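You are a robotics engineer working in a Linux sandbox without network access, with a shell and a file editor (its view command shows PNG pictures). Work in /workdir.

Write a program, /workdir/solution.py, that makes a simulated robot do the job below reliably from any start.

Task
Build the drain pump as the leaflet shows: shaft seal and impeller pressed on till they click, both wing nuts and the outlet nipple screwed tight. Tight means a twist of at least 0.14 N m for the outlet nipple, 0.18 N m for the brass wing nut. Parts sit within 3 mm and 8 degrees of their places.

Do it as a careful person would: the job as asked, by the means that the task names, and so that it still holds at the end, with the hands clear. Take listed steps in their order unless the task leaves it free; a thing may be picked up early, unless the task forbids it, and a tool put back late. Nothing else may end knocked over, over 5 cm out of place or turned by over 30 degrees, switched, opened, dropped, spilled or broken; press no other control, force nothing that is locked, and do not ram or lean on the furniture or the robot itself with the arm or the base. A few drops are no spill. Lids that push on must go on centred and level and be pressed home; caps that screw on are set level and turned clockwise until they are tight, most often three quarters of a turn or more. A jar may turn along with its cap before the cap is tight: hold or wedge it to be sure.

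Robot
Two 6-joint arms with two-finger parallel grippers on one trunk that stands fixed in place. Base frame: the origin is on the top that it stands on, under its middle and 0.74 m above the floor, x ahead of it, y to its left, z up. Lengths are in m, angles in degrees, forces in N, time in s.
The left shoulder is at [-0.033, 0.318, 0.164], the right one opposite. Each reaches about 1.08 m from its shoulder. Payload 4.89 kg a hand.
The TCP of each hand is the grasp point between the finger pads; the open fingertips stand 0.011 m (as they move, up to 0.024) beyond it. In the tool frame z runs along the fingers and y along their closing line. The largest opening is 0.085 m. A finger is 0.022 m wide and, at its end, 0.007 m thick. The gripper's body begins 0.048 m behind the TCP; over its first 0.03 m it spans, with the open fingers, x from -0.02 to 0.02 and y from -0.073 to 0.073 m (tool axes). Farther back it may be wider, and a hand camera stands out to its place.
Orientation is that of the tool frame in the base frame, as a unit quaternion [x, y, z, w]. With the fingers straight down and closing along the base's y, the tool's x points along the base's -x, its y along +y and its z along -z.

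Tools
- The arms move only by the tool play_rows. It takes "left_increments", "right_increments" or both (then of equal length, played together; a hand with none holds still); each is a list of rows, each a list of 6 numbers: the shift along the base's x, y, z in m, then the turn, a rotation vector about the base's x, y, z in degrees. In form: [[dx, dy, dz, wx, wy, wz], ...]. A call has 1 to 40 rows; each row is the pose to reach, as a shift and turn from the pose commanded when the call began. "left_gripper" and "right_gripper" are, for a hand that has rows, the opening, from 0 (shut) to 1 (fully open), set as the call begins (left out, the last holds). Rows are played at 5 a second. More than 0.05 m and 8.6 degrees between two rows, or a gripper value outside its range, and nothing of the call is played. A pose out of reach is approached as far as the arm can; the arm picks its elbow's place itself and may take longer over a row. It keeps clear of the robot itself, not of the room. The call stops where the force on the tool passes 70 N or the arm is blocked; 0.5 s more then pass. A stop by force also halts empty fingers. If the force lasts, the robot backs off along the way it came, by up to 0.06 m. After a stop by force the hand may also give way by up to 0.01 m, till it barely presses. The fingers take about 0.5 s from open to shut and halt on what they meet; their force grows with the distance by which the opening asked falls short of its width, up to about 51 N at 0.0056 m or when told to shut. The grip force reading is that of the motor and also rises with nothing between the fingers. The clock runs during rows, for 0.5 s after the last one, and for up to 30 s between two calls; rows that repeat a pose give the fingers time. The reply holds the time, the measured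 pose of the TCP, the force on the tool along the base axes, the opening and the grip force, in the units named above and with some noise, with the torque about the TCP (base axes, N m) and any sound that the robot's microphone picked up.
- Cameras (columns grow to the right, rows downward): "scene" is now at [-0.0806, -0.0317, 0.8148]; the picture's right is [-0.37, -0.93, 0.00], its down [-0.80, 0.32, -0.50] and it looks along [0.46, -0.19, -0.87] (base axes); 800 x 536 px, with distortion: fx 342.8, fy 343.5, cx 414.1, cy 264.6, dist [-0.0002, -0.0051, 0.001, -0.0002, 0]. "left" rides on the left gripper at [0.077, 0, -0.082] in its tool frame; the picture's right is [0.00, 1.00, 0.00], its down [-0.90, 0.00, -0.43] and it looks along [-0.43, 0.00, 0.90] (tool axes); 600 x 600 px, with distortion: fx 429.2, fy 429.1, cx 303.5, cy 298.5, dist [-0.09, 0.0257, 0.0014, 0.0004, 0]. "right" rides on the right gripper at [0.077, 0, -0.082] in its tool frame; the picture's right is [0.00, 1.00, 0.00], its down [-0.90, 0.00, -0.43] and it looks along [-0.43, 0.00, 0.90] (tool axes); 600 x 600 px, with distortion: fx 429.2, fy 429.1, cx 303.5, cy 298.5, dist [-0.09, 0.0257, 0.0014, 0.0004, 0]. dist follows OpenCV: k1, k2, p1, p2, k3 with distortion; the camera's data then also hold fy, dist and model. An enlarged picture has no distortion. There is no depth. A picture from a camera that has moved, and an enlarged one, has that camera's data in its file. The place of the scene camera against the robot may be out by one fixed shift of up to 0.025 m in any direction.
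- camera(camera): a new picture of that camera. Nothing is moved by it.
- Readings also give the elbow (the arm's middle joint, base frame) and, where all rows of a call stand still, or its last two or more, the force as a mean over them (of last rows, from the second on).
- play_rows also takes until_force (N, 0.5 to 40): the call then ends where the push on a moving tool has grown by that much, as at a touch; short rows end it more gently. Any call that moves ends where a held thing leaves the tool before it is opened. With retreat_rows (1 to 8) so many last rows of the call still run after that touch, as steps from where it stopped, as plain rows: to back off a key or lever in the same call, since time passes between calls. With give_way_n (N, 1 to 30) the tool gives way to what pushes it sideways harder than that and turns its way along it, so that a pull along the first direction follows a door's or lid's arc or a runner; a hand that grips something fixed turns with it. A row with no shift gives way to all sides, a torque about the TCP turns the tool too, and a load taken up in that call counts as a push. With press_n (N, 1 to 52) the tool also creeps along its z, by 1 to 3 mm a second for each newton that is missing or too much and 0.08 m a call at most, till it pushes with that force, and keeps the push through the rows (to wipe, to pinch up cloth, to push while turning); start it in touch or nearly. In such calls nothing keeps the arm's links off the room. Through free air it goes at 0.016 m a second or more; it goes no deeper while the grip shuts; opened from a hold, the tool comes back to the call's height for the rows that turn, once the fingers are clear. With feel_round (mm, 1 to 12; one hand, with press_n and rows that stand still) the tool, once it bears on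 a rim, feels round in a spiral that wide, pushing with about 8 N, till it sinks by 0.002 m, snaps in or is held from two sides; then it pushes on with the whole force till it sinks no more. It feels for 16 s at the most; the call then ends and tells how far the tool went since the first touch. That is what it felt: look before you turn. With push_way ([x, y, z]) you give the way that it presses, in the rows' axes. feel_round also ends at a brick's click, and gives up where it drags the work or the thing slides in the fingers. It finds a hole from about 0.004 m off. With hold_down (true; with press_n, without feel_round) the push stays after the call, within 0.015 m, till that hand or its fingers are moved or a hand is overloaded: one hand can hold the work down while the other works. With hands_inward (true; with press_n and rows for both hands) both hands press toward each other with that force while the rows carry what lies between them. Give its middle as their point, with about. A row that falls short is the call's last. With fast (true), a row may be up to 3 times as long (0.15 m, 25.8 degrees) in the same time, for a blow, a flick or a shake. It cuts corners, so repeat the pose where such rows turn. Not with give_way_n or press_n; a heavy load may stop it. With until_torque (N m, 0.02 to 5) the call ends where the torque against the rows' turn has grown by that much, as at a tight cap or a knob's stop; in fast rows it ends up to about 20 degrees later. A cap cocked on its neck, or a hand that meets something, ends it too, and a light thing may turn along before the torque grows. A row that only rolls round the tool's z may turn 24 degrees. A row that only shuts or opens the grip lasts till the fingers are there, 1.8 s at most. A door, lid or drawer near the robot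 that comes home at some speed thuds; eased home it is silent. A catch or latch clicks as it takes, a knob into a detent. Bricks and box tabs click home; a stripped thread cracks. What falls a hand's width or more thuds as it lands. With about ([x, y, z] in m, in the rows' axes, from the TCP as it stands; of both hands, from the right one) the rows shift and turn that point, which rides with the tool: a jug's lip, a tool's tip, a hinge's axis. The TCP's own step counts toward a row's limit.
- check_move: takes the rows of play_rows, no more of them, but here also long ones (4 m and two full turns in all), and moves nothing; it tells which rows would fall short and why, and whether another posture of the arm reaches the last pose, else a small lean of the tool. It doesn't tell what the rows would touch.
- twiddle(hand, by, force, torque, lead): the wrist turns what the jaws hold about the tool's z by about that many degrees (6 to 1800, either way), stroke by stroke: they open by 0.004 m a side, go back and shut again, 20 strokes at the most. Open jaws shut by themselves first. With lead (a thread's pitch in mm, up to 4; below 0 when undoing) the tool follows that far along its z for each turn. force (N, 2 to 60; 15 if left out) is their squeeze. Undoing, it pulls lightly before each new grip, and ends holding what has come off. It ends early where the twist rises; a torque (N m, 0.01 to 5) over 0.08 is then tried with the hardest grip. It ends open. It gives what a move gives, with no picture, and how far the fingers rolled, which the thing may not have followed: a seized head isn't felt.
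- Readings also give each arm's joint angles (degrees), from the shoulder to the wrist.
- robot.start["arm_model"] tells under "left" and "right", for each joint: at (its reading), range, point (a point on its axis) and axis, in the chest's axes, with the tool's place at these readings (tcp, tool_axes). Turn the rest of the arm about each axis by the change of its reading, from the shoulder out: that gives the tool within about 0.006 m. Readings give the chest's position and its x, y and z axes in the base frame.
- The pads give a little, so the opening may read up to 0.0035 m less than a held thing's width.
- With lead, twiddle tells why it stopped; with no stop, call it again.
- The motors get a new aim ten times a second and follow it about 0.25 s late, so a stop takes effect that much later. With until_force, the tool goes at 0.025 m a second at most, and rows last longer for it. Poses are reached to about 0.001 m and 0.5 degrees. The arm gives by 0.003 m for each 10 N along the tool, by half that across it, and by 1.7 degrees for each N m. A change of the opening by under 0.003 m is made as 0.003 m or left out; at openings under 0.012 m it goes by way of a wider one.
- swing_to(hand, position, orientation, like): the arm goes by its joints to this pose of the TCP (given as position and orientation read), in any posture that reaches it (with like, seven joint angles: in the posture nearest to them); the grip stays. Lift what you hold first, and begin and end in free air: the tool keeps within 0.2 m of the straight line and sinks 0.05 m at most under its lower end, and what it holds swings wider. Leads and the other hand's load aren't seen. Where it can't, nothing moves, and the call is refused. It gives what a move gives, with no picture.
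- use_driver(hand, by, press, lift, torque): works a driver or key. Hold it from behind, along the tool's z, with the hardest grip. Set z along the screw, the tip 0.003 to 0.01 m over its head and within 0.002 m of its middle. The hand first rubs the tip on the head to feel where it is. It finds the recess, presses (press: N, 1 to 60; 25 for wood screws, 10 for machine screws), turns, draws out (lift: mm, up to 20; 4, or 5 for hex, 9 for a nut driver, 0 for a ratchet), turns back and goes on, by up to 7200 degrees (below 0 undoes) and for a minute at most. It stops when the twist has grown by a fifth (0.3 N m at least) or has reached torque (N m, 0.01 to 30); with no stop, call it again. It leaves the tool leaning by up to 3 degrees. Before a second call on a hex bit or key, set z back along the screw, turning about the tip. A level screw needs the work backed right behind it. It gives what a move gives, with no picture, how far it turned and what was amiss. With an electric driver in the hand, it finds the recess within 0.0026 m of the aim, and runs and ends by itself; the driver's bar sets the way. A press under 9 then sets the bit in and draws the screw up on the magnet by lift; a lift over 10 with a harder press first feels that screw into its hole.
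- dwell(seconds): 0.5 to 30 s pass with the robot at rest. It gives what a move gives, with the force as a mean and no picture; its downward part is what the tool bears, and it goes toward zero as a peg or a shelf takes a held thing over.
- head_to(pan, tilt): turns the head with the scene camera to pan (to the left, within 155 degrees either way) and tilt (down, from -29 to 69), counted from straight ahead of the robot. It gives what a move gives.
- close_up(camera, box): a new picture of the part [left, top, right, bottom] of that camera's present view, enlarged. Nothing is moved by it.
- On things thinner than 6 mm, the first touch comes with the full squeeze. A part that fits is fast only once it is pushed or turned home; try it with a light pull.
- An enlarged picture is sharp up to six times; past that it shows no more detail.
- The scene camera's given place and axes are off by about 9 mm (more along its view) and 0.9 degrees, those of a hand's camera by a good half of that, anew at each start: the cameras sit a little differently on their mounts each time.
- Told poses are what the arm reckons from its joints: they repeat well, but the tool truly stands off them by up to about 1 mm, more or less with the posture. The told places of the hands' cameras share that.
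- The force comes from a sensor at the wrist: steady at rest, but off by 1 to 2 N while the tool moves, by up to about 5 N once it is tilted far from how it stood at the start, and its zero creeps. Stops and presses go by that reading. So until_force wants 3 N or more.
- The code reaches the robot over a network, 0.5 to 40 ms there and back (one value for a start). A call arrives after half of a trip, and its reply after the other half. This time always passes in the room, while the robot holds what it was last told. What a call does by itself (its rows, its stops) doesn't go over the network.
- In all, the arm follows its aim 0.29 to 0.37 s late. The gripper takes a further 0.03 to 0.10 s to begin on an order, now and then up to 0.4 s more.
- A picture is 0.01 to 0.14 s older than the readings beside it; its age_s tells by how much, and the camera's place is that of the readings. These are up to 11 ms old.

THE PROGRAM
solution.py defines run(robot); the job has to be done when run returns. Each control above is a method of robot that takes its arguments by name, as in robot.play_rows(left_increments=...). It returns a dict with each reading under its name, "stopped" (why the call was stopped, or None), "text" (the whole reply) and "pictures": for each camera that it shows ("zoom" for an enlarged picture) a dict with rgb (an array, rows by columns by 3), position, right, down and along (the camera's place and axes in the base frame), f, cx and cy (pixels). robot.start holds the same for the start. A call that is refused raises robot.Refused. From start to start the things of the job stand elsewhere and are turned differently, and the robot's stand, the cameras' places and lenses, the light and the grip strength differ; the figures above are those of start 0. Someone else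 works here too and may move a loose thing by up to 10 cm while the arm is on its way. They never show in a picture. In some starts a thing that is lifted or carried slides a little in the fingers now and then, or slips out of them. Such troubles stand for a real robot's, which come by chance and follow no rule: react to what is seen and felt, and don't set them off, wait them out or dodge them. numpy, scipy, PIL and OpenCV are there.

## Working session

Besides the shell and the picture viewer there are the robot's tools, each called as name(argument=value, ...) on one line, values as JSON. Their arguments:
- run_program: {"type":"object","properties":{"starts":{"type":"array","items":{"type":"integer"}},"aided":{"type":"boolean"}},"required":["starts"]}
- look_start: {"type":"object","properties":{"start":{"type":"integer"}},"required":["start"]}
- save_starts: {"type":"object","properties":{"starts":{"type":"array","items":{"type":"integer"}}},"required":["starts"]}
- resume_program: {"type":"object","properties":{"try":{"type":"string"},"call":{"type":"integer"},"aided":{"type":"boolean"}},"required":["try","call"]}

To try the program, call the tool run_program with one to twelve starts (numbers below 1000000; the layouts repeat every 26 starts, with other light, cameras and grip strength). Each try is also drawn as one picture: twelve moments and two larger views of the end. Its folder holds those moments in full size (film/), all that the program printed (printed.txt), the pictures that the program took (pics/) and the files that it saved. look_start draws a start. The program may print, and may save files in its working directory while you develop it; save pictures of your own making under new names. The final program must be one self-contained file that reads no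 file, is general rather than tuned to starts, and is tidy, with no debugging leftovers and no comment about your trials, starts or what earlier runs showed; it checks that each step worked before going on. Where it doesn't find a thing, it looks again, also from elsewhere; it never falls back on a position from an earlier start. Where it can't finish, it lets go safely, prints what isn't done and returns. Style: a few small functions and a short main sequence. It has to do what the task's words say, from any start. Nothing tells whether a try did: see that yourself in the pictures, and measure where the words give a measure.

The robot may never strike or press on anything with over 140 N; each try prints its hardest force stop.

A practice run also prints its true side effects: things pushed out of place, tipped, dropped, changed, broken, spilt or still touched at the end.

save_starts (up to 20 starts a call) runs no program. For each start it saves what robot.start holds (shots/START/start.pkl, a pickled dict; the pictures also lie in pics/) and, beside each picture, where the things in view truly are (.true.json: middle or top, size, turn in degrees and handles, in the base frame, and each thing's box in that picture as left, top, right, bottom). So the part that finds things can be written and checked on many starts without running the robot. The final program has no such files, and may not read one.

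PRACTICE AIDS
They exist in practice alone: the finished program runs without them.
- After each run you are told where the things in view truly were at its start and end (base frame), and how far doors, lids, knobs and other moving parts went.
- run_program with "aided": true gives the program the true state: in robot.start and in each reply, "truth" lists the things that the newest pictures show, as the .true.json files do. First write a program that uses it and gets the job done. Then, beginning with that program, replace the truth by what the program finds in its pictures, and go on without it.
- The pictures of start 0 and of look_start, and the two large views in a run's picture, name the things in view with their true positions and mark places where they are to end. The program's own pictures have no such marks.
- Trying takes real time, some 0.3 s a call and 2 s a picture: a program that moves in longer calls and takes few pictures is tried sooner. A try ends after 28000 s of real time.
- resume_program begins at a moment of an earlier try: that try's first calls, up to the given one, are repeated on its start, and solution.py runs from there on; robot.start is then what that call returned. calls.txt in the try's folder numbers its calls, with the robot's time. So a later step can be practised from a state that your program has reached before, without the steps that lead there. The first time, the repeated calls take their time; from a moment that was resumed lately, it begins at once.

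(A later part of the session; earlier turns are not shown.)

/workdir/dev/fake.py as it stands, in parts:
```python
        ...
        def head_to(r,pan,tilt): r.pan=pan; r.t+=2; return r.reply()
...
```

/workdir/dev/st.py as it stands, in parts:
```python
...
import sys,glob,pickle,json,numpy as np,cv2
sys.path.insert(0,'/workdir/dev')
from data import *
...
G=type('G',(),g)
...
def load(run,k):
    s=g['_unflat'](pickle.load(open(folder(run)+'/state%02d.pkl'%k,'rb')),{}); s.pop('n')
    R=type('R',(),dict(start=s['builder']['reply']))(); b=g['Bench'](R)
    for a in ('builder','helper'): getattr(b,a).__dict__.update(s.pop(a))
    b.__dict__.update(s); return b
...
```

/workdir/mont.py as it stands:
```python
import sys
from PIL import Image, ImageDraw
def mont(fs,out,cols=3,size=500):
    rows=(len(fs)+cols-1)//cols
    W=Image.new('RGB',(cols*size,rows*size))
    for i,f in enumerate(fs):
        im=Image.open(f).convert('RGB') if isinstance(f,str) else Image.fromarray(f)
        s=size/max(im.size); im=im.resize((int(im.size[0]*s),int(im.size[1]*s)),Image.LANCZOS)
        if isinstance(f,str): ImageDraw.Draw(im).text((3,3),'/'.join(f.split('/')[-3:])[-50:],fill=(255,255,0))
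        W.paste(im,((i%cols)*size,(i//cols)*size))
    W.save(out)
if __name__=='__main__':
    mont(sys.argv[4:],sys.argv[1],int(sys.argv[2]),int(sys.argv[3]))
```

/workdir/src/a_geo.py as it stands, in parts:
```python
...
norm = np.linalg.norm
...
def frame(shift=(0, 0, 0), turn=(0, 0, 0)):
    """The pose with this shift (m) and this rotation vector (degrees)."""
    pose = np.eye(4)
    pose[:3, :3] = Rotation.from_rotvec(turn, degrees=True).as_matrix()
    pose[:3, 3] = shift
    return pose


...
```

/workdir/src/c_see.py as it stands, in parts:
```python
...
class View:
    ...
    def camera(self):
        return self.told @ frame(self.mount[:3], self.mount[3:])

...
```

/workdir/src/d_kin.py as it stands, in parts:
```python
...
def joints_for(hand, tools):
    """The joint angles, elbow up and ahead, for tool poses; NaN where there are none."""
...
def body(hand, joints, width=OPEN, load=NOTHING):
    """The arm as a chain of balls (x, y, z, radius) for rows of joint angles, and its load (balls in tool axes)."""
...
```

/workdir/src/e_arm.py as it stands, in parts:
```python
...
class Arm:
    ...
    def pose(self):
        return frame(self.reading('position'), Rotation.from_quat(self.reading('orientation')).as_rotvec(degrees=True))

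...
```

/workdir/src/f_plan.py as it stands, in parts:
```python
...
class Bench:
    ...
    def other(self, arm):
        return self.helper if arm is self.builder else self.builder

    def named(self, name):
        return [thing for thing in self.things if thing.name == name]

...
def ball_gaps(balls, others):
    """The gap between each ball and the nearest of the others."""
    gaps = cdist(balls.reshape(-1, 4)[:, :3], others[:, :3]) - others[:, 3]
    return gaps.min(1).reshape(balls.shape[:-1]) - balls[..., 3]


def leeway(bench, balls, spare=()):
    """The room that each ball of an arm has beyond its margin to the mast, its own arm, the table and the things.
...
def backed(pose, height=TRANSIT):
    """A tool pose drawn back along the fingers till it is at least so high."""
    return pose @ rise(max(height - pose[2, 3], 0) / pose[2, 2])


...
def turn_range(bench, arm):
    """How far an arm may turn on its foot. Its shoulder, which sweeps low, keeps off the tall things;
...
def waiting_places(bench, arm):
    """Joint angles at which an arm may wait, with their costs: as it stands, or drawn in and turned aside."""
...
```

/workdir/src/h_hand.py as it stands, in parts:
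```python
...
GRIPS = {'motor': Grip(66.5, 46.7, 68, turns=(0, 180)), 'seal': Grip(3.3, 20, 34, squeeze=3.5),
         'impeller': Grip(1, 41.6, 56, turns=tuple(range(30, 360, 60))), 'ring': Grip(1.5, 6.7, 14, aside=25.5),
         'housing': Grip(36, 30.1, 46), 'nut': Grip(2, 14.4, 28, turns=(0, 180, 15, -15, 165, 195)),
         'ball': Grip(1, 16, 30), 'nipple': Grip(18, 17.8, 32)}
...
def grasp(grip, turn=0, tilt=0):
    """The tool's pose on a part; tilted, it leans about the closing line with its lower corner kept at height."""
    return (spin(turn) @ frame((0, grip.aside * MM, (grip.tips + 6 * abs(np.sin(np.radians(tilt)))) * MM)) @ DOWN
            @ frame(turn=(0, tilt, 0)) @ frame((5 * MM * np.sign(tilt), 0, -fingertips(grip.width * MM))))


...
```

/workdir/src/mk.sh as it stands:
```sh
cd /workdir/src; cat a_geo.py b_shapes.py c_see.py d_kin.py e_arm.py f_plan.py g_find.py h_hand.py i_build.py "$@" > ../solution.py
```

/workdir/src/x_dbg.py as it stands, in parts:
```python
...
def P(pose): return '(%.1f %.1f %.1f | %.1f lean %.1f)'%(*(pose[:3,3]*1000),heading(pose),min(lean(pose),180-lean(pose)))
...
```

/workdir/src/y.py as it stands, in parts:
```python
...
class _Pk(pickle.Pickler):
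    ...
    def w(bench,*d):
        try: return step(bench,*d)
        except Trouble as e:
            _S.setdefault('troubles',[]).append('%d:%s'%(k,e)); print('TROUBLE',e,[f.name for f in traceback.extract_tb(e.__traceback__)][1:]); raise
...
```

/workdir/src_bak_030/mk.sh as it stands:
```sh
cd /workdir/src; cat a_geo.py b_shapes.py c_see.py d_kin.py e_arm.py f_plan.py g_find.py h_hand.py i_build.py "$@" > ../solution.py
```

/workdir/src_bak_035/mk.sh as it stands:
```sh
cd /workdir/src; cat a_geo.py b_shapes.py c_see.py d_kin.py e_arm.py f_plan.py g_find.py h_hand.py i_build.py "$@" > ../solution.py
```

View /workdir/runs/036_start56/film/10_472s.png

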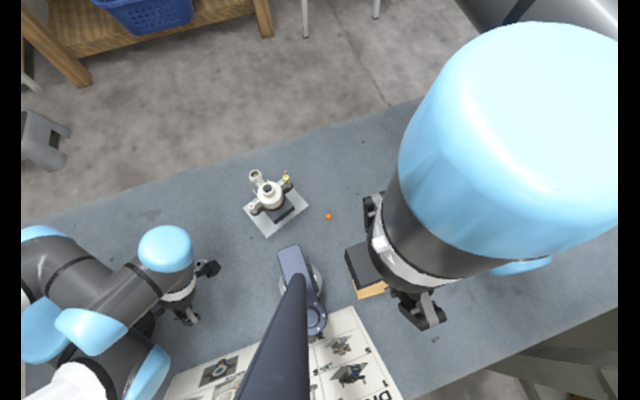

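View /workdir/runs/036_start56/film/11_578s.png

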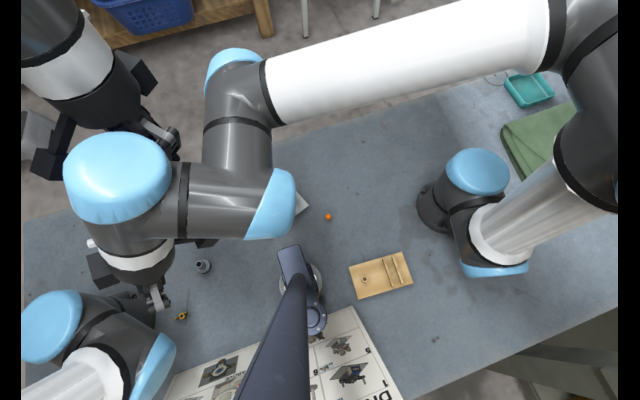

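```bash
cd /workdir; grep -n -i 'clear of\|itself\|guard' -r runs/0*/log.txt | cut -c1-200 | head
```

```text
(no output)
```

```bash
cd /workdir && sed -n 292,310p runs/036_start56/calls.txt | cut -c1-200; cat > src/z.py <<'E'
def run(robot):
    for h in ('left','right'):
        arm=Arm(robot,h); print(h,arm.joints,P(arm.pose))
        print(robot.start['text'][-700:] if h=='left' else '')
        for d in (0.02,0.05,0.1,0.16):
            if arm.pose[2,3]-d<0.02: continue
            row=np.r_[d*arm.pose[:3,2],0,0,0]
            print(h,d,robot.check_move(**{h+'_increments':[(row*k/8).tolist() for k in range(1,9)]})['text'][:900])
E
sh src/mk.sh x_dbg.py z.py
```

```text
292 468.7 s play_rows
293 468.7 s close_up
294 469.7 s play_rows
295 470.7 s play_rows
296 471.8 s play_rows
297 475.4 s play_rows
298 480.1 s play_rows
299 483.1 s play_rows
300 488.8 s play_rows
301 488.8 s close_up
302 488.8 s close_up
303 490.7 s play_rows
304 492.2 s play_rows
305 493.0 s play_rows
306 493.9 s play_rows
307 496.7 s play_rows
308 497.8 s play_rows
309 501.3 s play_rows
310 501.3 s close_up
```

resume_program(try="036_start56", call=295)

```text
start 56: the program ran to its end; ended at 471 s after 5 calls; force stops 0; side effects: none; picture: runs/037_start56/film.png
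truly, at the start (base frame, m): drain pump motor middle [0.216, 0.003, 0.056], turned 109.0 degrees; sealing ring middle [-0.047, -0.217, 0.022], turned 86.0 degrees; pump housing middle [0.008, 0.147, 0.029], turned -113.0 degrees; check ball middle [0.139, -0.119, 0.008], turned -85.0 degrees; shaft seal middle [0.132, 0.116, 0.006], turned 4.0 degrees; impeller middle [0.078, -0.182, 0.007], turned 168.0 degrees; brass wing nut middle [0.03, 0.284, 0.009], turned -79.0 degrees; brass wing nut middle [0.194, 0.14, 0.009], turned 52.0 degrees; outlet nipple middle [0.126, 0.213, 0.02], turned 129.0 degrees
truly, at the end (base frame, m): drain pump motor middle [0.215, 0.001, 0.056], turned 110.0 degrees; sealing ring middle [0.215, 0.001, 0.069], turned -2.0 degrees; pump housing middle [0.234, 0.009, 0.1], turned 110.0 degrees; check ball middle [0.139, -0.119, 0.008], turned -85.0 degrees; impeller middle [0.215, 0.001, 0.091], turned -59.0 degrees; brass wing nut middle [0.233, -0.047, 0.113], turned 163.0 degrees; outlet nipple middle [0.126, 0.213, 0.02], turned 129.0 degrees; leaflet middle [-0.181, 0.113, 0.133], turned 90.0 degrees; small parts board middle [-0.045, -0.187, 0.01], turned 86.0 degrees
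left [ 52.1 -31.1 154.3  99.8  95.5 167.5] (36.6 269.4 52.4 | -65.7 lean 24.0)
ist_force: [-0.1, 0.1, 0.7]
left_ft_torque: [-0.04, -0.04, -0.01]
left_width: 0.0281
left_grip_force: 0.0
left_joint angles: [52.1, -31.1, 0.0, 154.3, 99.8, 95.5, 167.5]
left_elbow: [-0.08, 0.589, 0.528]
right_position: [-0.0743, -0.1182, 0.4203]
right_orientation: [0.708, -0.706, 0.001, -0.001]
right_wrist_force: [0.3, -0.4, -0.1]
right_ft_torque: [0.06, 0.0, 0.0]
right_width: 0.038
right_grip_force: 0.0
right_joint angles: [90.2, -24.1, 0.0, 97.8, 73.6, 90.2, 0.0]
right_elbow: [0.0538, -0.594, 0.552]
left joints allow a turn about the tool's z of: [30.0, 0.0]
chest position: [-0.0001, 0.0, 0.1639]
chest axes: [[1.0, 0.0, 0.0], [0.0, 1.0, 0.0], [0.0, 0.0, 1.0]]
head pan, tilt: [-20.1, 68.8]
left 0.02 left hand would fall short: row 2, 3, 4, 5, 6, 7, 8 (row 2: the arm would meet the robot's body; short by 0.005 m and 0.0 degrees; no clear posture reaches the last pose from here; it does with the tool turned by [6.0, -12.0, -6.0] degrees about the base axes)
right [ 90.2 -24.1  97.8  73.6  90.2   0. ] (-74.3 -118.2 420.3 | -89.8 lean 0.2)

right 0.02 every row is in reach
right 0.05 every row is in reach
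right 0.1 every row is in reach
right 0.16 every row is in reach
```

resume_program(try="036_start56", call=304)

```text
start 56: the program ran to its end; ended at 492 s after 6 calls; force stops 0; side effects: none; picture: runs/038_start56/film.png
truly, at the start (base frame, m): drain pump motor middle [0.216, 0.003, 0.056], turned 109.0 degrees; sealing ring middle [-0.047, -0.217, 0.022], turned 86.0 degrees; pump housing middle [0.008, 0.147, 0.029], turned -113.0 degrees; check ball middle [0.139, -0.119, 0.008], turned -85.0 degrees; shaft seal middle [0.132, 0.116, 0.006], turned 4.0 degrees; impeller middle [0.078, -0.182, 0.007], turned 168.0 degrees; brass wing nut middle [0.03, 0.284, 0.009], turned -79.0 degrees; brass wing nut middle [0.194, 0.14, 0.009], turned 52.0 degrees; outlet nipple middle [0.126, 0.213, 0.02], turned 129.0 degrees
truly, at the end (base frame, m): drain pump motor middle [0.215, 0.001, 0.056], turned 110.0 degrees; pump housing middle [0.234, 0.009, 0.1], turned 110.0 degrees; check ball middle [0.139, -0.119, 0.008], turned -85.0 degrees; brass wing nut middle [0.03, 0.284, 0.009], turned -79.0 degrees; outlet nipple middle [0.126, 0.213, 0.02], turned 129.0 degrees; leaflet middle [-0.181, 0.113, 0.133], turned 90.0 degrees
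left [ 45.2 -24.3  98.   73.8  90.3   0.3] (178.3 112.2 419.2 | 135.1 lean 0.3)
 98.0, 73.8, 90.3, 0.3]
left_elbow: [-0.068, 0.539, 0.551]
right_position: [0.0368, 0.2516, 0.0908]
right_orientation: [0.759, -0.617, -0.163, -0.131]
right_wrist_force: [0.3, -0.2, 0.2]
right_ft_torque: [0.02, 0.04, 0.07]
right_width: 0.0281
right_grip_force: 0.0
right_joint angles: [76.7, 25.7, 0.0, 108.3, 156.0, 79.9, -23.0]
right_elbow: [0.0958, -0.239, 0.547]
right hand out of reach, approached as far as the arm can: row 4 (row 4: the arm would meet the other arm; short by 0.008 m and 0.0 degrees)
right joints allow a turn about the tool's z of: [0.0, 0.0]
chest position: [-0.0001, 0.0, 0.1639]
chest axes: [[1.0, 0.0, 0.0], [0.0, 1.0, 0.0], [0.0, 0.0, 1.0]]
head pan, tilt: [-20.1, 68.8]
left 0.02 every row is in reach
left 0.05 every row is in reach
left 0.1 left hand would fall short: row 7, 8 (row 7: the arm would meet the other arm; short by 0.009 m and 0.0 degrees; no clear posture reaches the last pose from here; it does with the tool turned by [21.0, 21.0, 0.0] degrees about the base axes)
left 0.16 left hand would fall short: row 5, 6, 7, 8 (row 5: the arm would meet the other arm; short by 0.02 m and 0.0 degrees; no clear posture reaches the last pose from here)
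right [ 76.7  25.7 108.3 156.   79.9 -23. ] (36.8 251.6 90.8 | -78.2 lean 24.1)

right 0.02 right hand would fall short: row 2, 3, 4, 5, 6, 7, 8 (row 2: the arm would meet the other arm; short by 0.004 m and 0.0 degrees; no clear posture reaches the last pose from here; it does with the tool turned by [-3.0, 13.0, 6.0] degrees about the base axes)
right 0.05 right hand would fall short: row 1, 2, 3, 4, 5, 6, 7, 8 (row 1: the arm would meet the other arm; short by 0.006 m and 0.0 degrees; no clear posture reaches the last pose from here; it does with the tool turned by [8.0, 12.0, 4.0] degrees about the base axes)
```

```bash
cd /workdir && cat > /tmp/a.py <<'E'
import sys; sys.path.insert(0,'/workdir/dev')
from st import *
def rep(tag,B,O,n=4):
    d=G.cdist(B[:,:3],O[:,:3])-B[:,3:]-O[:,3]
    idx=np.dstack(np.unravel_index(np.argsort(d.ravel()),d.shape))[0][:n]
    print(tag,[(int(i),int(j),round(float(d[i,j]),3)) for i,j in idx])
L=G.body('left',[45.2,-24.3,98,73.8,90.3,.3],.028)[0]; R=G.body('right',[76.7,25.7,108.3,156,79.9,-23],.028)[0]
rep('R vs L',R,L,8); rep('R vs mast',R,G.MAST)
L=G.body('left',[52.1,-31.1,154.3,99.8,95.5,167.5],.028)[0]
rep('L vs own',L[38:],L[:22],8); rep('L vs mast',L,G.MAST); rep('fore vs own',L[26:38],L[:10])
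print(L[38:].round(3))
E
python3 /tmp/a.py; ls dev; sed -n 1,60p dev/t3.py
```

```text
R vs L [(55, 9, 0.025), (57, 9, 0.031), (51, 9, 0.036), (57, 8, 0.037), (55, 8, 0.038), (51, 8, 0.039), (55, 10, 0.043), (57, 10, 0.044)]
R vs mast [(42, 6, 0.012), (42, 7, 0.015), (42, 5, 0.017), (42, 8, 0.025)]
L vs own [(13, 8, 0.042), (13, 7, 0.044), (13, 9, 0.047), (13, 6, 0.051), (17, 9, 0.052), (13, 10, 0.053), (0, 5, 0.053), (12, 8, 0.055)]
L vs mast [(53, 41, 0.127), (53, 37, 0.128), (53, 40, 0.129), (53, 36, 0.133)]
fore vs own [(10, 5, 0.068), (11, 5, 0.069), (9, 5, 0.075), (8, 5, 0.089)]
[[ 0.137  0.342  0.313  0.056]
 [ 0.1    0.314  0.313  0.056]
 [ 0.063  0.285  0.313  0.056]
 [ 0.026  0.256  0.313  0.056]
 [-0.002  0.281  0.329  0.04 ]
 [ 0.018  0.256  0.315  0.04 ]
 [ 0.038  0.23   0.301  0.04 ]
 [ 0.058  0.205  0.287  0.04 ]
 [ 0.077  0.18   0.274  0.04 ]
 [ 0.077  0.18   0.274  0.044]
 [ 0.071  0.193  0.242  0.044]
 [ 0.066  0.206  0.21   0.044]
 [ 0.06   0.219  0.178  0.044]
 [ 0.054  0.232  0.146  0.044]
 [ 0.076  0.183  0.131  0.022]
 [ 0.084  0.165  0.108  0.02 ]
 [ 0.092  0.269  0.105  0.018]
 [ 0.001  0.227  0.105  0.018]
 [ 0.068  0.268  0.084  0.018]
 [ 0.017  0.245  0.084  0.018]
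 [ 0.053  0.277  0.052  0.013]
 [ 0.02   0.262  0.052  0.013]
 [ 0.047  0.288  0.038  0.006]
 [ 0.016  0.274  0.038  0.006]
 [ 0.052  0.278  0.034  0.006]
 [ 0.021  0.264  0.034  0.006]]
an1.py
an2.py
an3.py
data.py
det.py
dims.py
dims2.py
dims3.py
ed.py
ev.py
fake.py
fit1.pkl
fit2.pkl
fk.sh
fks.sh
holds.py
kin.py
lf.py
lf2.py
plot.py
st.py
t.py
t1.py
t2.py
t3.py
t4.py
t5.py
vis.py
why.py
from kin import *
import pickle,re,collections
from scipy.optimize import least_squares
D=pickle.load(open('../runs/006_start0/probe.pkl','rb'))
A=lambda *v:np.array(v,float)
P0=dict(foot=.075,base=.06,sh=.06,sh0=.038,sh1=.158,upper=.05,elbow=.055,el0=.027,el1=.147,fore=.038,w1=.04,w10=-.013,w2=.04,w20=-.02,w3=.04,palm=.04,palmz=-.1,
 kn=.02,kny=.05,knw=0.0,knz=-.06,f=.011,fy=.012,fy2=.004,fz=.005,cam=.015,camx=.082,camz=-.095,pole=.015,px0=0.,px1=-.14,br=.01,bx1=.045,bz=.105,mf=.045,mz=.05,m=.03,mm=0.005,ms=0.03)
def caps2(h,q,w,P):
    f=frames(h,q); S=SH[h]+0*f['side']; sd=f['side']; R=f['R']; p=f['p']
    T=lambda x,y,z:p+R[:,:,0]*x+R[:,:,1]*np.reshape(y,(-1,1))+R[:,:,2]*z
    w2=f['w1']+OFFSET*sd; z=R[:,:,2]; ky=P['kny']+P['knw']*(w-0.085)*10
    return {'foot':(S-0.164*UP,S-0.15*UP,P['foot']),'base':(S-0.10*UP,S+0.02*UP,P['base']),
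       'shoulder':(S+P['sh0']*sd,S+P['sh1']*sd,P['sh']),'upper':(S+0.138*sd,S+0.138*sd+0.4*f['up'],P['upper']),
       'elbow':(f['elbow']+P['el0']*sd,f['elbow']+P['el1']*sd,P['elbow']),'fore':(f['elbow']+0.007*sd+0.01*f['fore'],f['w1']+0.007*sd,P['fore']),
       'w1':(f['w1']+P['w10']*sd,f['w1']+0.127*sd,P['w1']),'w2':(w2+P['w20']*f['link'],f['w3'],P['w2']),'w3':(f['w3']-0.02*z,f['w3']+0.06*z,P['w3']),
       'palm':(T(0,0,-0.15),T(0,0,P['palmz']),P['palm']),'knuckle':(T(0,-ky,P['knz']),T(0,ky,P['knz']),P['kn']),
       'f1':(T(0,w/2+P['fy'],-0.05),T(0,w/2+P['fy2'],P['fz']),P['f']),'f2':(T(0,-w/2-P['fy'],-0.05),T(0,-w/2-P['fy2'],P['fz']),P['f']),
       'cam':(T(0.04,0,-0.12),T(P['camx'],0,P['camz']),P['cam'])}
order=['foot','base','shoulder','upper','elbow','fore','w1','w2','w3','palm','knuckle','f1','f2','cam']
def clear(h,Q,other,w,P):
    MAST={'pole':(A(P['px0'],0,0.1),A(P['px1'],0,0.8),P['pole']),'bracket':(A(-0.1,0,P['bz']),A(P['bx1'],0,P['bz']),P['br']),'mfoot':(A(0,0,0),A(0,0,P['mz']),P['mf'])}
    C=caps2(h,Q,w,P); o='left' if h=='right' else 'right'; O=caps2(o,other,0.085+0*w,P); out={}
    for i,a in enumerate(order):
        for j,b in enumerate(order):
            if i>=6 and j<=3: out[a,b]=segdist(C[a][0],C[a][1],C[b][0],C[b][1])-C[a][2]-C[b][2]-P['ms']
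            if i>=5 and j<6: out[a,'o_'+b]=segdist(C[a][0],C[a][1],O[b][0],O[b][1])-C[a][2]-O[b][2]-P['m']
        if i>=3:
            for b,m in MAST.items(): out[a,b]=segdist(C[a][0],C[a][1],m[0],m[1])-C[a][2]-m[2]-P['mm']
    return out
S={h:[] for h in SIDE}
for d in D:
    m=re.search(r'\(row (\d+): ([^;]*);',d['text'])
    if m and 'meet' in m.group(2):
        k=int(m.group(1))-1
        if k>7: S[d['h']].append(((d['Q'][k]+d['Q'][k-1])/2,d['other'],d['width']))
S={h:[np.array(x) for x in zip(*v)] for h,v in S.items()}
keys=list(P0); x0=np.array([P0[k] for k in keys])
def res(x,full=False):
    P=dict(zip(keys,x)); R=[];W=[]
    for h in S:
        cl=clear(h,*S[h],P); M=np.array(list(cl.values())); R.append(M.min(0)); W+=[list(cl)[i] for i in M.argmin(0)]
    R=np.concatenate(R)
    return (R,W) if full else np.r_[R/0.003,(x-x0)/0.008]
s=least_squares(res,x0,loss='soft_l1',x_scale=0.01,max_nfev=40)
print({k:round(float(v),4) for k,v in zip(keys,s.x)})
R,W=res(s.x,True); F=collections.defaultdict(list)
for r,w in zip(R,W): F[w].append(r)
for k,v in sorted(F.items(),key=lambda kv:-len(kv[1])): print(k,len(v),(np.percentile(v,[0,10,50,90,100])*1000).round())
```

```bash
cd /workdir && cat > /tmp/a.py <<'E'
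import sys; sys.path.insert(0,'/workdir/dev')
from st import *
import itertools
b=load('036_start56',11)
nut=[t for t in b.named('nut')][0]; nut.pose=G.frame((.0298,.2836,0),(0,0,-80)); nut.doubt=.002
print([(t.name,t.doubt,t.pose[:2,3]) for t in b.things])
for arm in (b.builder,b.helper): print(arm.hand,arm.joints,G.turn_range(b,arm))
b.margin=.0
for arm in (b.builder,b.helper):
  for turn,tilt in itertools.product((0,180,15,-15,165,195,30,-30,150,210),G.TILTS):
    pose=nut.pose@G.grasp(G.GRIPS['nut'],turn,tilt); q=G.joints_for(arm.hand,[G.backed(pose),pose])
    if not np.isfinite(q).all(): continue
    B=G.body(arm.hand,q,.028); lw=G.leeway(b,B,[nut]).min(0)
    if lw.min()<0: continue
    oth=[(round(w[0]),round(G.ball_gaps(B,G.body(b.other(arm).hand,w)[0]).min(),3)) for c,w in G.waiting_places(b,b.other(arm))]
    own=(np.linalg.norm(B[:,38:,None,:3]-B[:,None,:22,:3],axis=3)-B[:,38:,None,3]-B[:,None,:22,3]).min()
    print(arm.hand,turn,tilt,q[1].round(),'lw %.3f@%d own %.3f mast %.3f'%(lw.min(),lw.argmin(),own,G.ball_gaps(B,G.MAST).min()),max(oth,key=lambda x:x[1]))
E
python3 /tmp/a.py
```

```text
[('leaflet', 0.012, array([-0.199,  0.121])), ('motor', 0.002, array([0.214, 0.003])), ('ball', 0.002, array([ 0.136, -0.112])), ('board', 0.002, array([-0.042, -0.148])), ('nipple', 0.002, array([0.125, 0.213])), ('nut', 0.002, array([0.03 , 0.284]))]
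right [ 46.4  -9.4 123.1 113.7  90.4  63.9] (np.int64(-168), np.int64(168))
left [  0.2 -24.3  97.9  73.7  90.2   0. ] (np.float64(-33.0), np.float64(58.2))
right 0 0 [ 81.  39.  85. 125.  90. -19.] lw 0.030@56 own 0.263 mast 0.060 (58, np.float64(-0.044))
right 0 12 [ 83.  44.  73. 106.  94. -17.] lw 0.030@56 own 0.263 mast 0.033 (58, np.float64(-0.03))
right 0 -12 [ 80.  36.  96. 143.  86. -20.] lw 0.030@57 own 0.267 mast 0.050 (58, np.float64(-0.039))
right 0 -24 [ 78.  35. 105. 163.  81. -20.] lw 0.023@42 own 0.245 mast 0.011 (45, np.float64(0.018))
right 180 0 [ 81.  39.  85. 125.  90. 161.] lw 0.030@57 own 0.263 mast 0.060 (58, np.float64(-0.044))
right 180 12 [ 80.  36.  96. 143.  86. 160.] lw 0.030@56 own 0.267 mast 0.050 (58, np.float64(-0.039))
right 180 -12 [ 83.  44.  73. 106.  94. 163.] lw 0.030@57 own 0.263 mast 0.033 (58, np.float64(-0.033))
right 180 24 [ 78.  35. 105. 163.  81. 160.] lw 0.023@42 own 0.245 mast 0.011 (-33, np.float64(-0.028))
right 15 0 [ 81.  39.  85. 125.  90. -34.] lw 0.029@56 own 0.263 mast 0.060 (58, np.float64(-0.044))
right 15 12 [ 84.  44.  74. 108.  96. -31.] lw 0.029@56 own 0.262 mast 0.035 (58, np.float64(-0.032))
right 15 -12 [ 79.  36.  95. 141.  83. -35.] lw 0.029@57 own 0.267 mast 0.058 (58, np.float64(-0.035))
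right 15 -24 [ 76.  35. 104. 158.  75. -36.] lw 0.027@57 own 0.250 mast 0.030 (45, np.float64(0.002))
right -15 0 [ 81.  39.  85. 125.  90.  -4.] lw 0.029@56 own 0.263 mast 0.060 (58, np.float64(-0.044))
right -15 12 [ 82.  44.  73. 106.  91.  -3.] lw 0.029@57 own 0.263 mast 0.033 (58, np.float64(-0.037))
right -15 -12 [ 81.  36.  96. 144.  89.  -4.] lw 0.029@56 own 0.268 mast 0.038 (58, np.float64(-0.044))
right -15 -24 [ 81.  35. 105. 164.  88.  -4.] lw 0.011@41 own 0.246 mast -0.001 (-33, np.float64(0.027))
right 195 0 [ 81.  39.  85. 125.  90. 146.] lw 0.029@57 own 0.263 mast 0.060 (58, np.float64(-0.044))
right 195 12 [ 79.  36.  95. 141.  83. 145.] lw 0.029@56 own 0.267 mast 0.058 (58, np.float64(-0.035))
right 195 -12 [ 84.  44.  74. 108.  96. 149.] lw 0.029@57 own 0.262 mast 0.035 (58, np.float64(-0.034))
right 195 24 [ 76.  35. 104. 158.  75. 144.] lw 0.027@56 own 0.250 mast 0.030 (58, np.float64(-0.024))
right 30 0 [ 81.  39.  85. 125.  90. -49.] lw 0.028@56 own 0.263 mast 0.060 (58, np.float64(-0.044))
right 30 12 [ 84.  44.  76. 111.  99. -45.] lw 0.027@56 own 0.262 mast 0.039 (58, np.float64(-0.032))
right 30 -12 [ 78.  37.  94. 138.  81. -51.] lw 0.027@57 own 0.267 mast 0.069 (30, np.float64(-0.033))
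right 30 -24 [ 74.  35. 102. 151.  70. -53.] lw 0.024@53 own 0.258 mast 0.053 (30, np.float64(-0.008))
right 30 -35 [ 71.  36. 107. 163.  60. -54.] lw 0.007@53 own 0.235 mast 0.028 (58, np.float64(0.015))
right -30 0 [ 81.  39.  85. 125.  90.  11.] lw 0.028@56 own 0.263 mast 0.060 (58, np.float64(-0.044))
right -30 12 [ 81.  44.  74. 106.  88.  10.] lw 0.027@57 own 0.263 mast 0.036 (58, np.float64(-0.038))
right -30 -12 [ 82.  37.  95. 143.  93.  12.] lw 0.027@56 own 0.268 mast 0.029 (58, np.float64(-0.034))
right 150 0 [  81.   39.   85.  125.   90. -169.] lw 0.028@57 own 0.263 mast 0.060 (58, np.float64(-0.044))
right 150 12 [  82.   37.   95.  143.   93. -168.] lw 0.027@57 own 0.268 mast 0.029 (58, np.float64(-0.034))
right 150 -12 [  81.   44.   74.  106.   88. -170.] lw 0.027@56 own 0.263 mast 0.036 (58, np.float64(-0.038))
right 210 0 [ 81.  39.  85. 125.  90. 131.] lw 0.028@57 own 0.263 mast 0.060 (58, np.float64(-0.044))
right 210 12 [ 78.  37.  94. 138.  81. 129.] lw 0.027@56 own 0.267 mast 0.069 (58, np.float64(-0.042))
right 210 -12 [ 84.  44.  76. 111.  99. 135.] lw 0.027@57 own 0.262 mast 0.039 (58, np.float64(-0.045))
right 210 24 [ 74.  35. 102. 151.  70. 127.] lw 0.026@56 own 0.258 mast 0.053 (45, np.float64(-0.031))
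right 210 35 [ 71.  36. 107. 163.  60. 126.] lw 0.007@38 own 0.235 mast 0.028 (58, np.float64(0.015))
left 15 -24 [ 51. -30. 158. 105.  96. 167.] lw 0.005@9 own 0.027 mast 0.131 (150, np.float64(0.436))
left 195 35 [ 54. -14. 153. 104.  96.  -9.] lw 0.002@9 own 0.011 mast 0.106 (150, np.float64(0.403))
left 195 45 [ 55.  -3. 148. 100.  97.  -7.] lw 0.000@9 own 0.039 mast 0.088 (150, np.float64(0.336))
left 210 45 [ 45.  -5. 150.  99.  94.  -4.] lw 0.017@9 own 0.020 mast 0.128 (150, np.float64(0.405))
```

```bash
cd /workdir && cat > src/z.py <<'E'
def run(robot):
    for pan,tilt in ((80,45),(-80,45)):
        robot.head_to(pan=pan,tilt=tilt); robot.camera(camera='scene')
E
sh src/mk.sh z.py; python3 - <<'E'
import pickle
print([(s,round(pickle.load(open(f'/workdir/shots/{s}/start.pkl','rb'))['left_joint angles'][0]),round(pickle.load(open(f'/workdir/shots/{s}/start.pkl','rb'))['right_joint angles'][0])) for s in range(26)])
E
```

```text
[(0, 42, -74), (1, 28, -74), (2, 32, -98), (3, 42, -94), (4, -39, 40), (5, 38, -51), (6, 42, -31), (7, 37, -29), (8, 40, 14), (9, 40, -27), (10, -37, 35), (11, 37, 0), (12, 42, -49), (13, 42, -74), (14, 37, -73), (15, 28, -40), (16, 34, -93), (17, 40, -38), (18, 42, -23), (19, 38, -42), (20, 41, -74), (21, 34, 157), (22, 39, -49), (23, 38, -73), (24, 42, -34), (25, 28, -33)]
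```

run_program(starts=[0,4,8,30])

```text
start 0: the program ran to its end; ended at 5 s after 4 calls; force stops 0; side effects: none; picture: runs/039_start0/film.png
truly, at the start (base frame, m): drain pump motor middle [0.347, -0.405, 0.056], turned 48.0 degrees; sealing ring middle [0.135, -0.104, 0.022], turned -50.0 degrees; pump housing middle [0.654, -0.367, 0.029], turned 154.0 degrees; check ball middle [0.304, -0.151, 0.008], turned -94.0 degrees; shaft seal middle [0.081, -0.051, 0.006], turned 116.0 degrees; impeller middle [0.126, -0.32, 0.007], turned -23.0 degrees; brass wing nut middle [0.522, -0.42, 0.009], turned 57.0 degrees; brass wing nut middle [0.478, -0.576, 0.009], turned 113.0 degrees; outlet nipple middle [0.273, -0.268, 0.02], turned -44.0 degrees; leaflet middle [0.411, -0.038, 0.133], turned -43.0 degrees; small parts board middle [0.154, -0.127, 0.01], turned -50.0 degrees
truly, at the end (base frame, m): drain pump motor middle [0.347, -0.405, 0.056], turned 48.0 degrees; sealing ring middle [0.135, -0.104, 0.022], turned -50.0 degrees; pump housing middle [0.654, -0.367, 0.029], turned 154.0 degrees; check ball middle [0.304, -0.151, 0.008], turned -94.0 degrees; impeller middle [0.126, -0.32, 0.007], turned -23.0 degrees; brass wing nut middle [0.522, -0.42, 0.009], turned 57.0 degrees; brass wing nut middle [0.478, -0.576, 0.009], turned 113.0 degrees; outlet nipple middle [0.273, -0.268, 0.02], turned -44.0 degrees; leaflet middle [0.411, -0.038, 0.133], turned -43.0 degrees; small parts board middle [0.154, -0.127, 0.01], turned -50.0 degrees

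start 4: the program ran to its end; ended at 5 s after 4 calls; force stops 0; side effects: none; picture: runs/039_start4/film.png
truly, at the start (base frame, m): drain pump motor middle [0.216, 0.003, 0.056], turned 109.0 degrees; sealing ring middle [-0.047, -0.217, 0.022], turned 86.0 degrees; pump housing middle [0.008, 0.147, 0.029], turned -113.0 degrees; check ball middle [0.139, -0.119, 0.008], turned -85.0 degrees; shaft seal middle [0.132, 0.116, 0.006], turned 4.0 degrees; impeller middle [0.078, -0.182, 0.007], turned 168.0 degrees; brass wing nut middle [0.031, 0.283, 0.009], turned -79.0 degrees; brass wing nut middle [0.194, 0.14, 0.009], turned 52.0 degrees; outlet nipple middle [0.126, 0.213, 0.02], turned 129.0 degrees
truly, at the end (base frame, m): drain pump motor middle [0.216, 0.003, 0.056], turned 109.0 degrees; sealing ring middle [-0.047, -0.217, 0.022], turned 86.0 degrees

start 8: the program ran to its end; ended at 5 s after 4 calls; force stops 0; side effects: none; picture: runs/039_start8/film.png
truly, at the start (base frame, m): drain pump motor middle [0.173, -0.295, 0.056], turned -38.0 degrees; sealing ring middle [0.16, -0.012, 0.022], turned -48.0 degrees; check ball middle [0.283, -0.208, 0.008], turned 155.0 degrees; impeller middle [0.377, -0.263, 0.007], turned -51.0 degrees; outlet nipple middle [0.471, -0.394, 0.02], turned 142.0 degrees; leaflet middle [0.466, -0.087, 0.133], turned -43.0 degrees; small parts board middle [0.18, -0.035, 0.01], turned -48.0 degrees
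truly, at the end (base frame, m): drain pump motor middle [0.173, -0.295, 0.056], turned -38.0 degrees; check ball middle [0.283, -0.208, 0.008], turned 155.0 degrees; impeller middle [0.377, -0.263, 0.007], turned -51.0 degrees; outlet nipple middle [0.471, -0.394, 0.02], turned 142.0 degrees; leaflet middle [0.466, -0.087, 0.133], turned -43.0 degrees; small parts board middle [0.18, -0.035, 0.01], turned -48.0 degrees

start 30: the program ran to its end; ended at 5 s after 4 calls; force stops 0; side effects: none; picture: runs/039_start30/film.png
truly, at the start (base frame, m): drain pump motor middle [0.216, 0.003, 0.056], turned 109.0 degrees; sealing ring middle [-0.047, -0.217, 0.022], turned 86.0 degrees; pump housing middle [0.008, 0.147, 0.029], turned -113.0 degrees; check ball middle [0.139, -0.119, 0.008], turned -85.0 degrees; shaft seal middle [0.132, 0.116, 0.006], turned 4.0 degrees; impeller middle [0.078, -0.182, 0.007], turned 168.0 degrees; brass wing nut middle [0.031, 0.283, 0.009], turned -79.0 degrees; brass wing nut middle [0.194, 0.14, 0.009], turned 52.0 degrees; outlet nipple middle [0.126, 0.213, 0.02], turned 129.0 degrees
truly, at the end (base frame, m): drain pump motor middle [0.216, 0.003, 0.056], turned 109.0 degrees; sealing ring middle [-0.047, -0.217, 0.022], turned 86.0 degrees; impeller middle [0.078, -0.182, 0.007], turned 168.0 degrees
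```

```bash
cd /workdir && sh src/mk.sh x_dbg.py y.py; ls runs/039_start0/pics; python3 mont.py v/side.png 4 480 $(for s in 0 4 8 30; do ls runs/039_start$s/pics/*scene*.png | tail -4 | sed -n '2p;4p'; done)
```

```text
000_left.json
000_left.png
000_right.json
000_right.png
000_scene.json
000_scene.png
002_scene.json
002_scene.png
004_scene.json
004_scene.png
```

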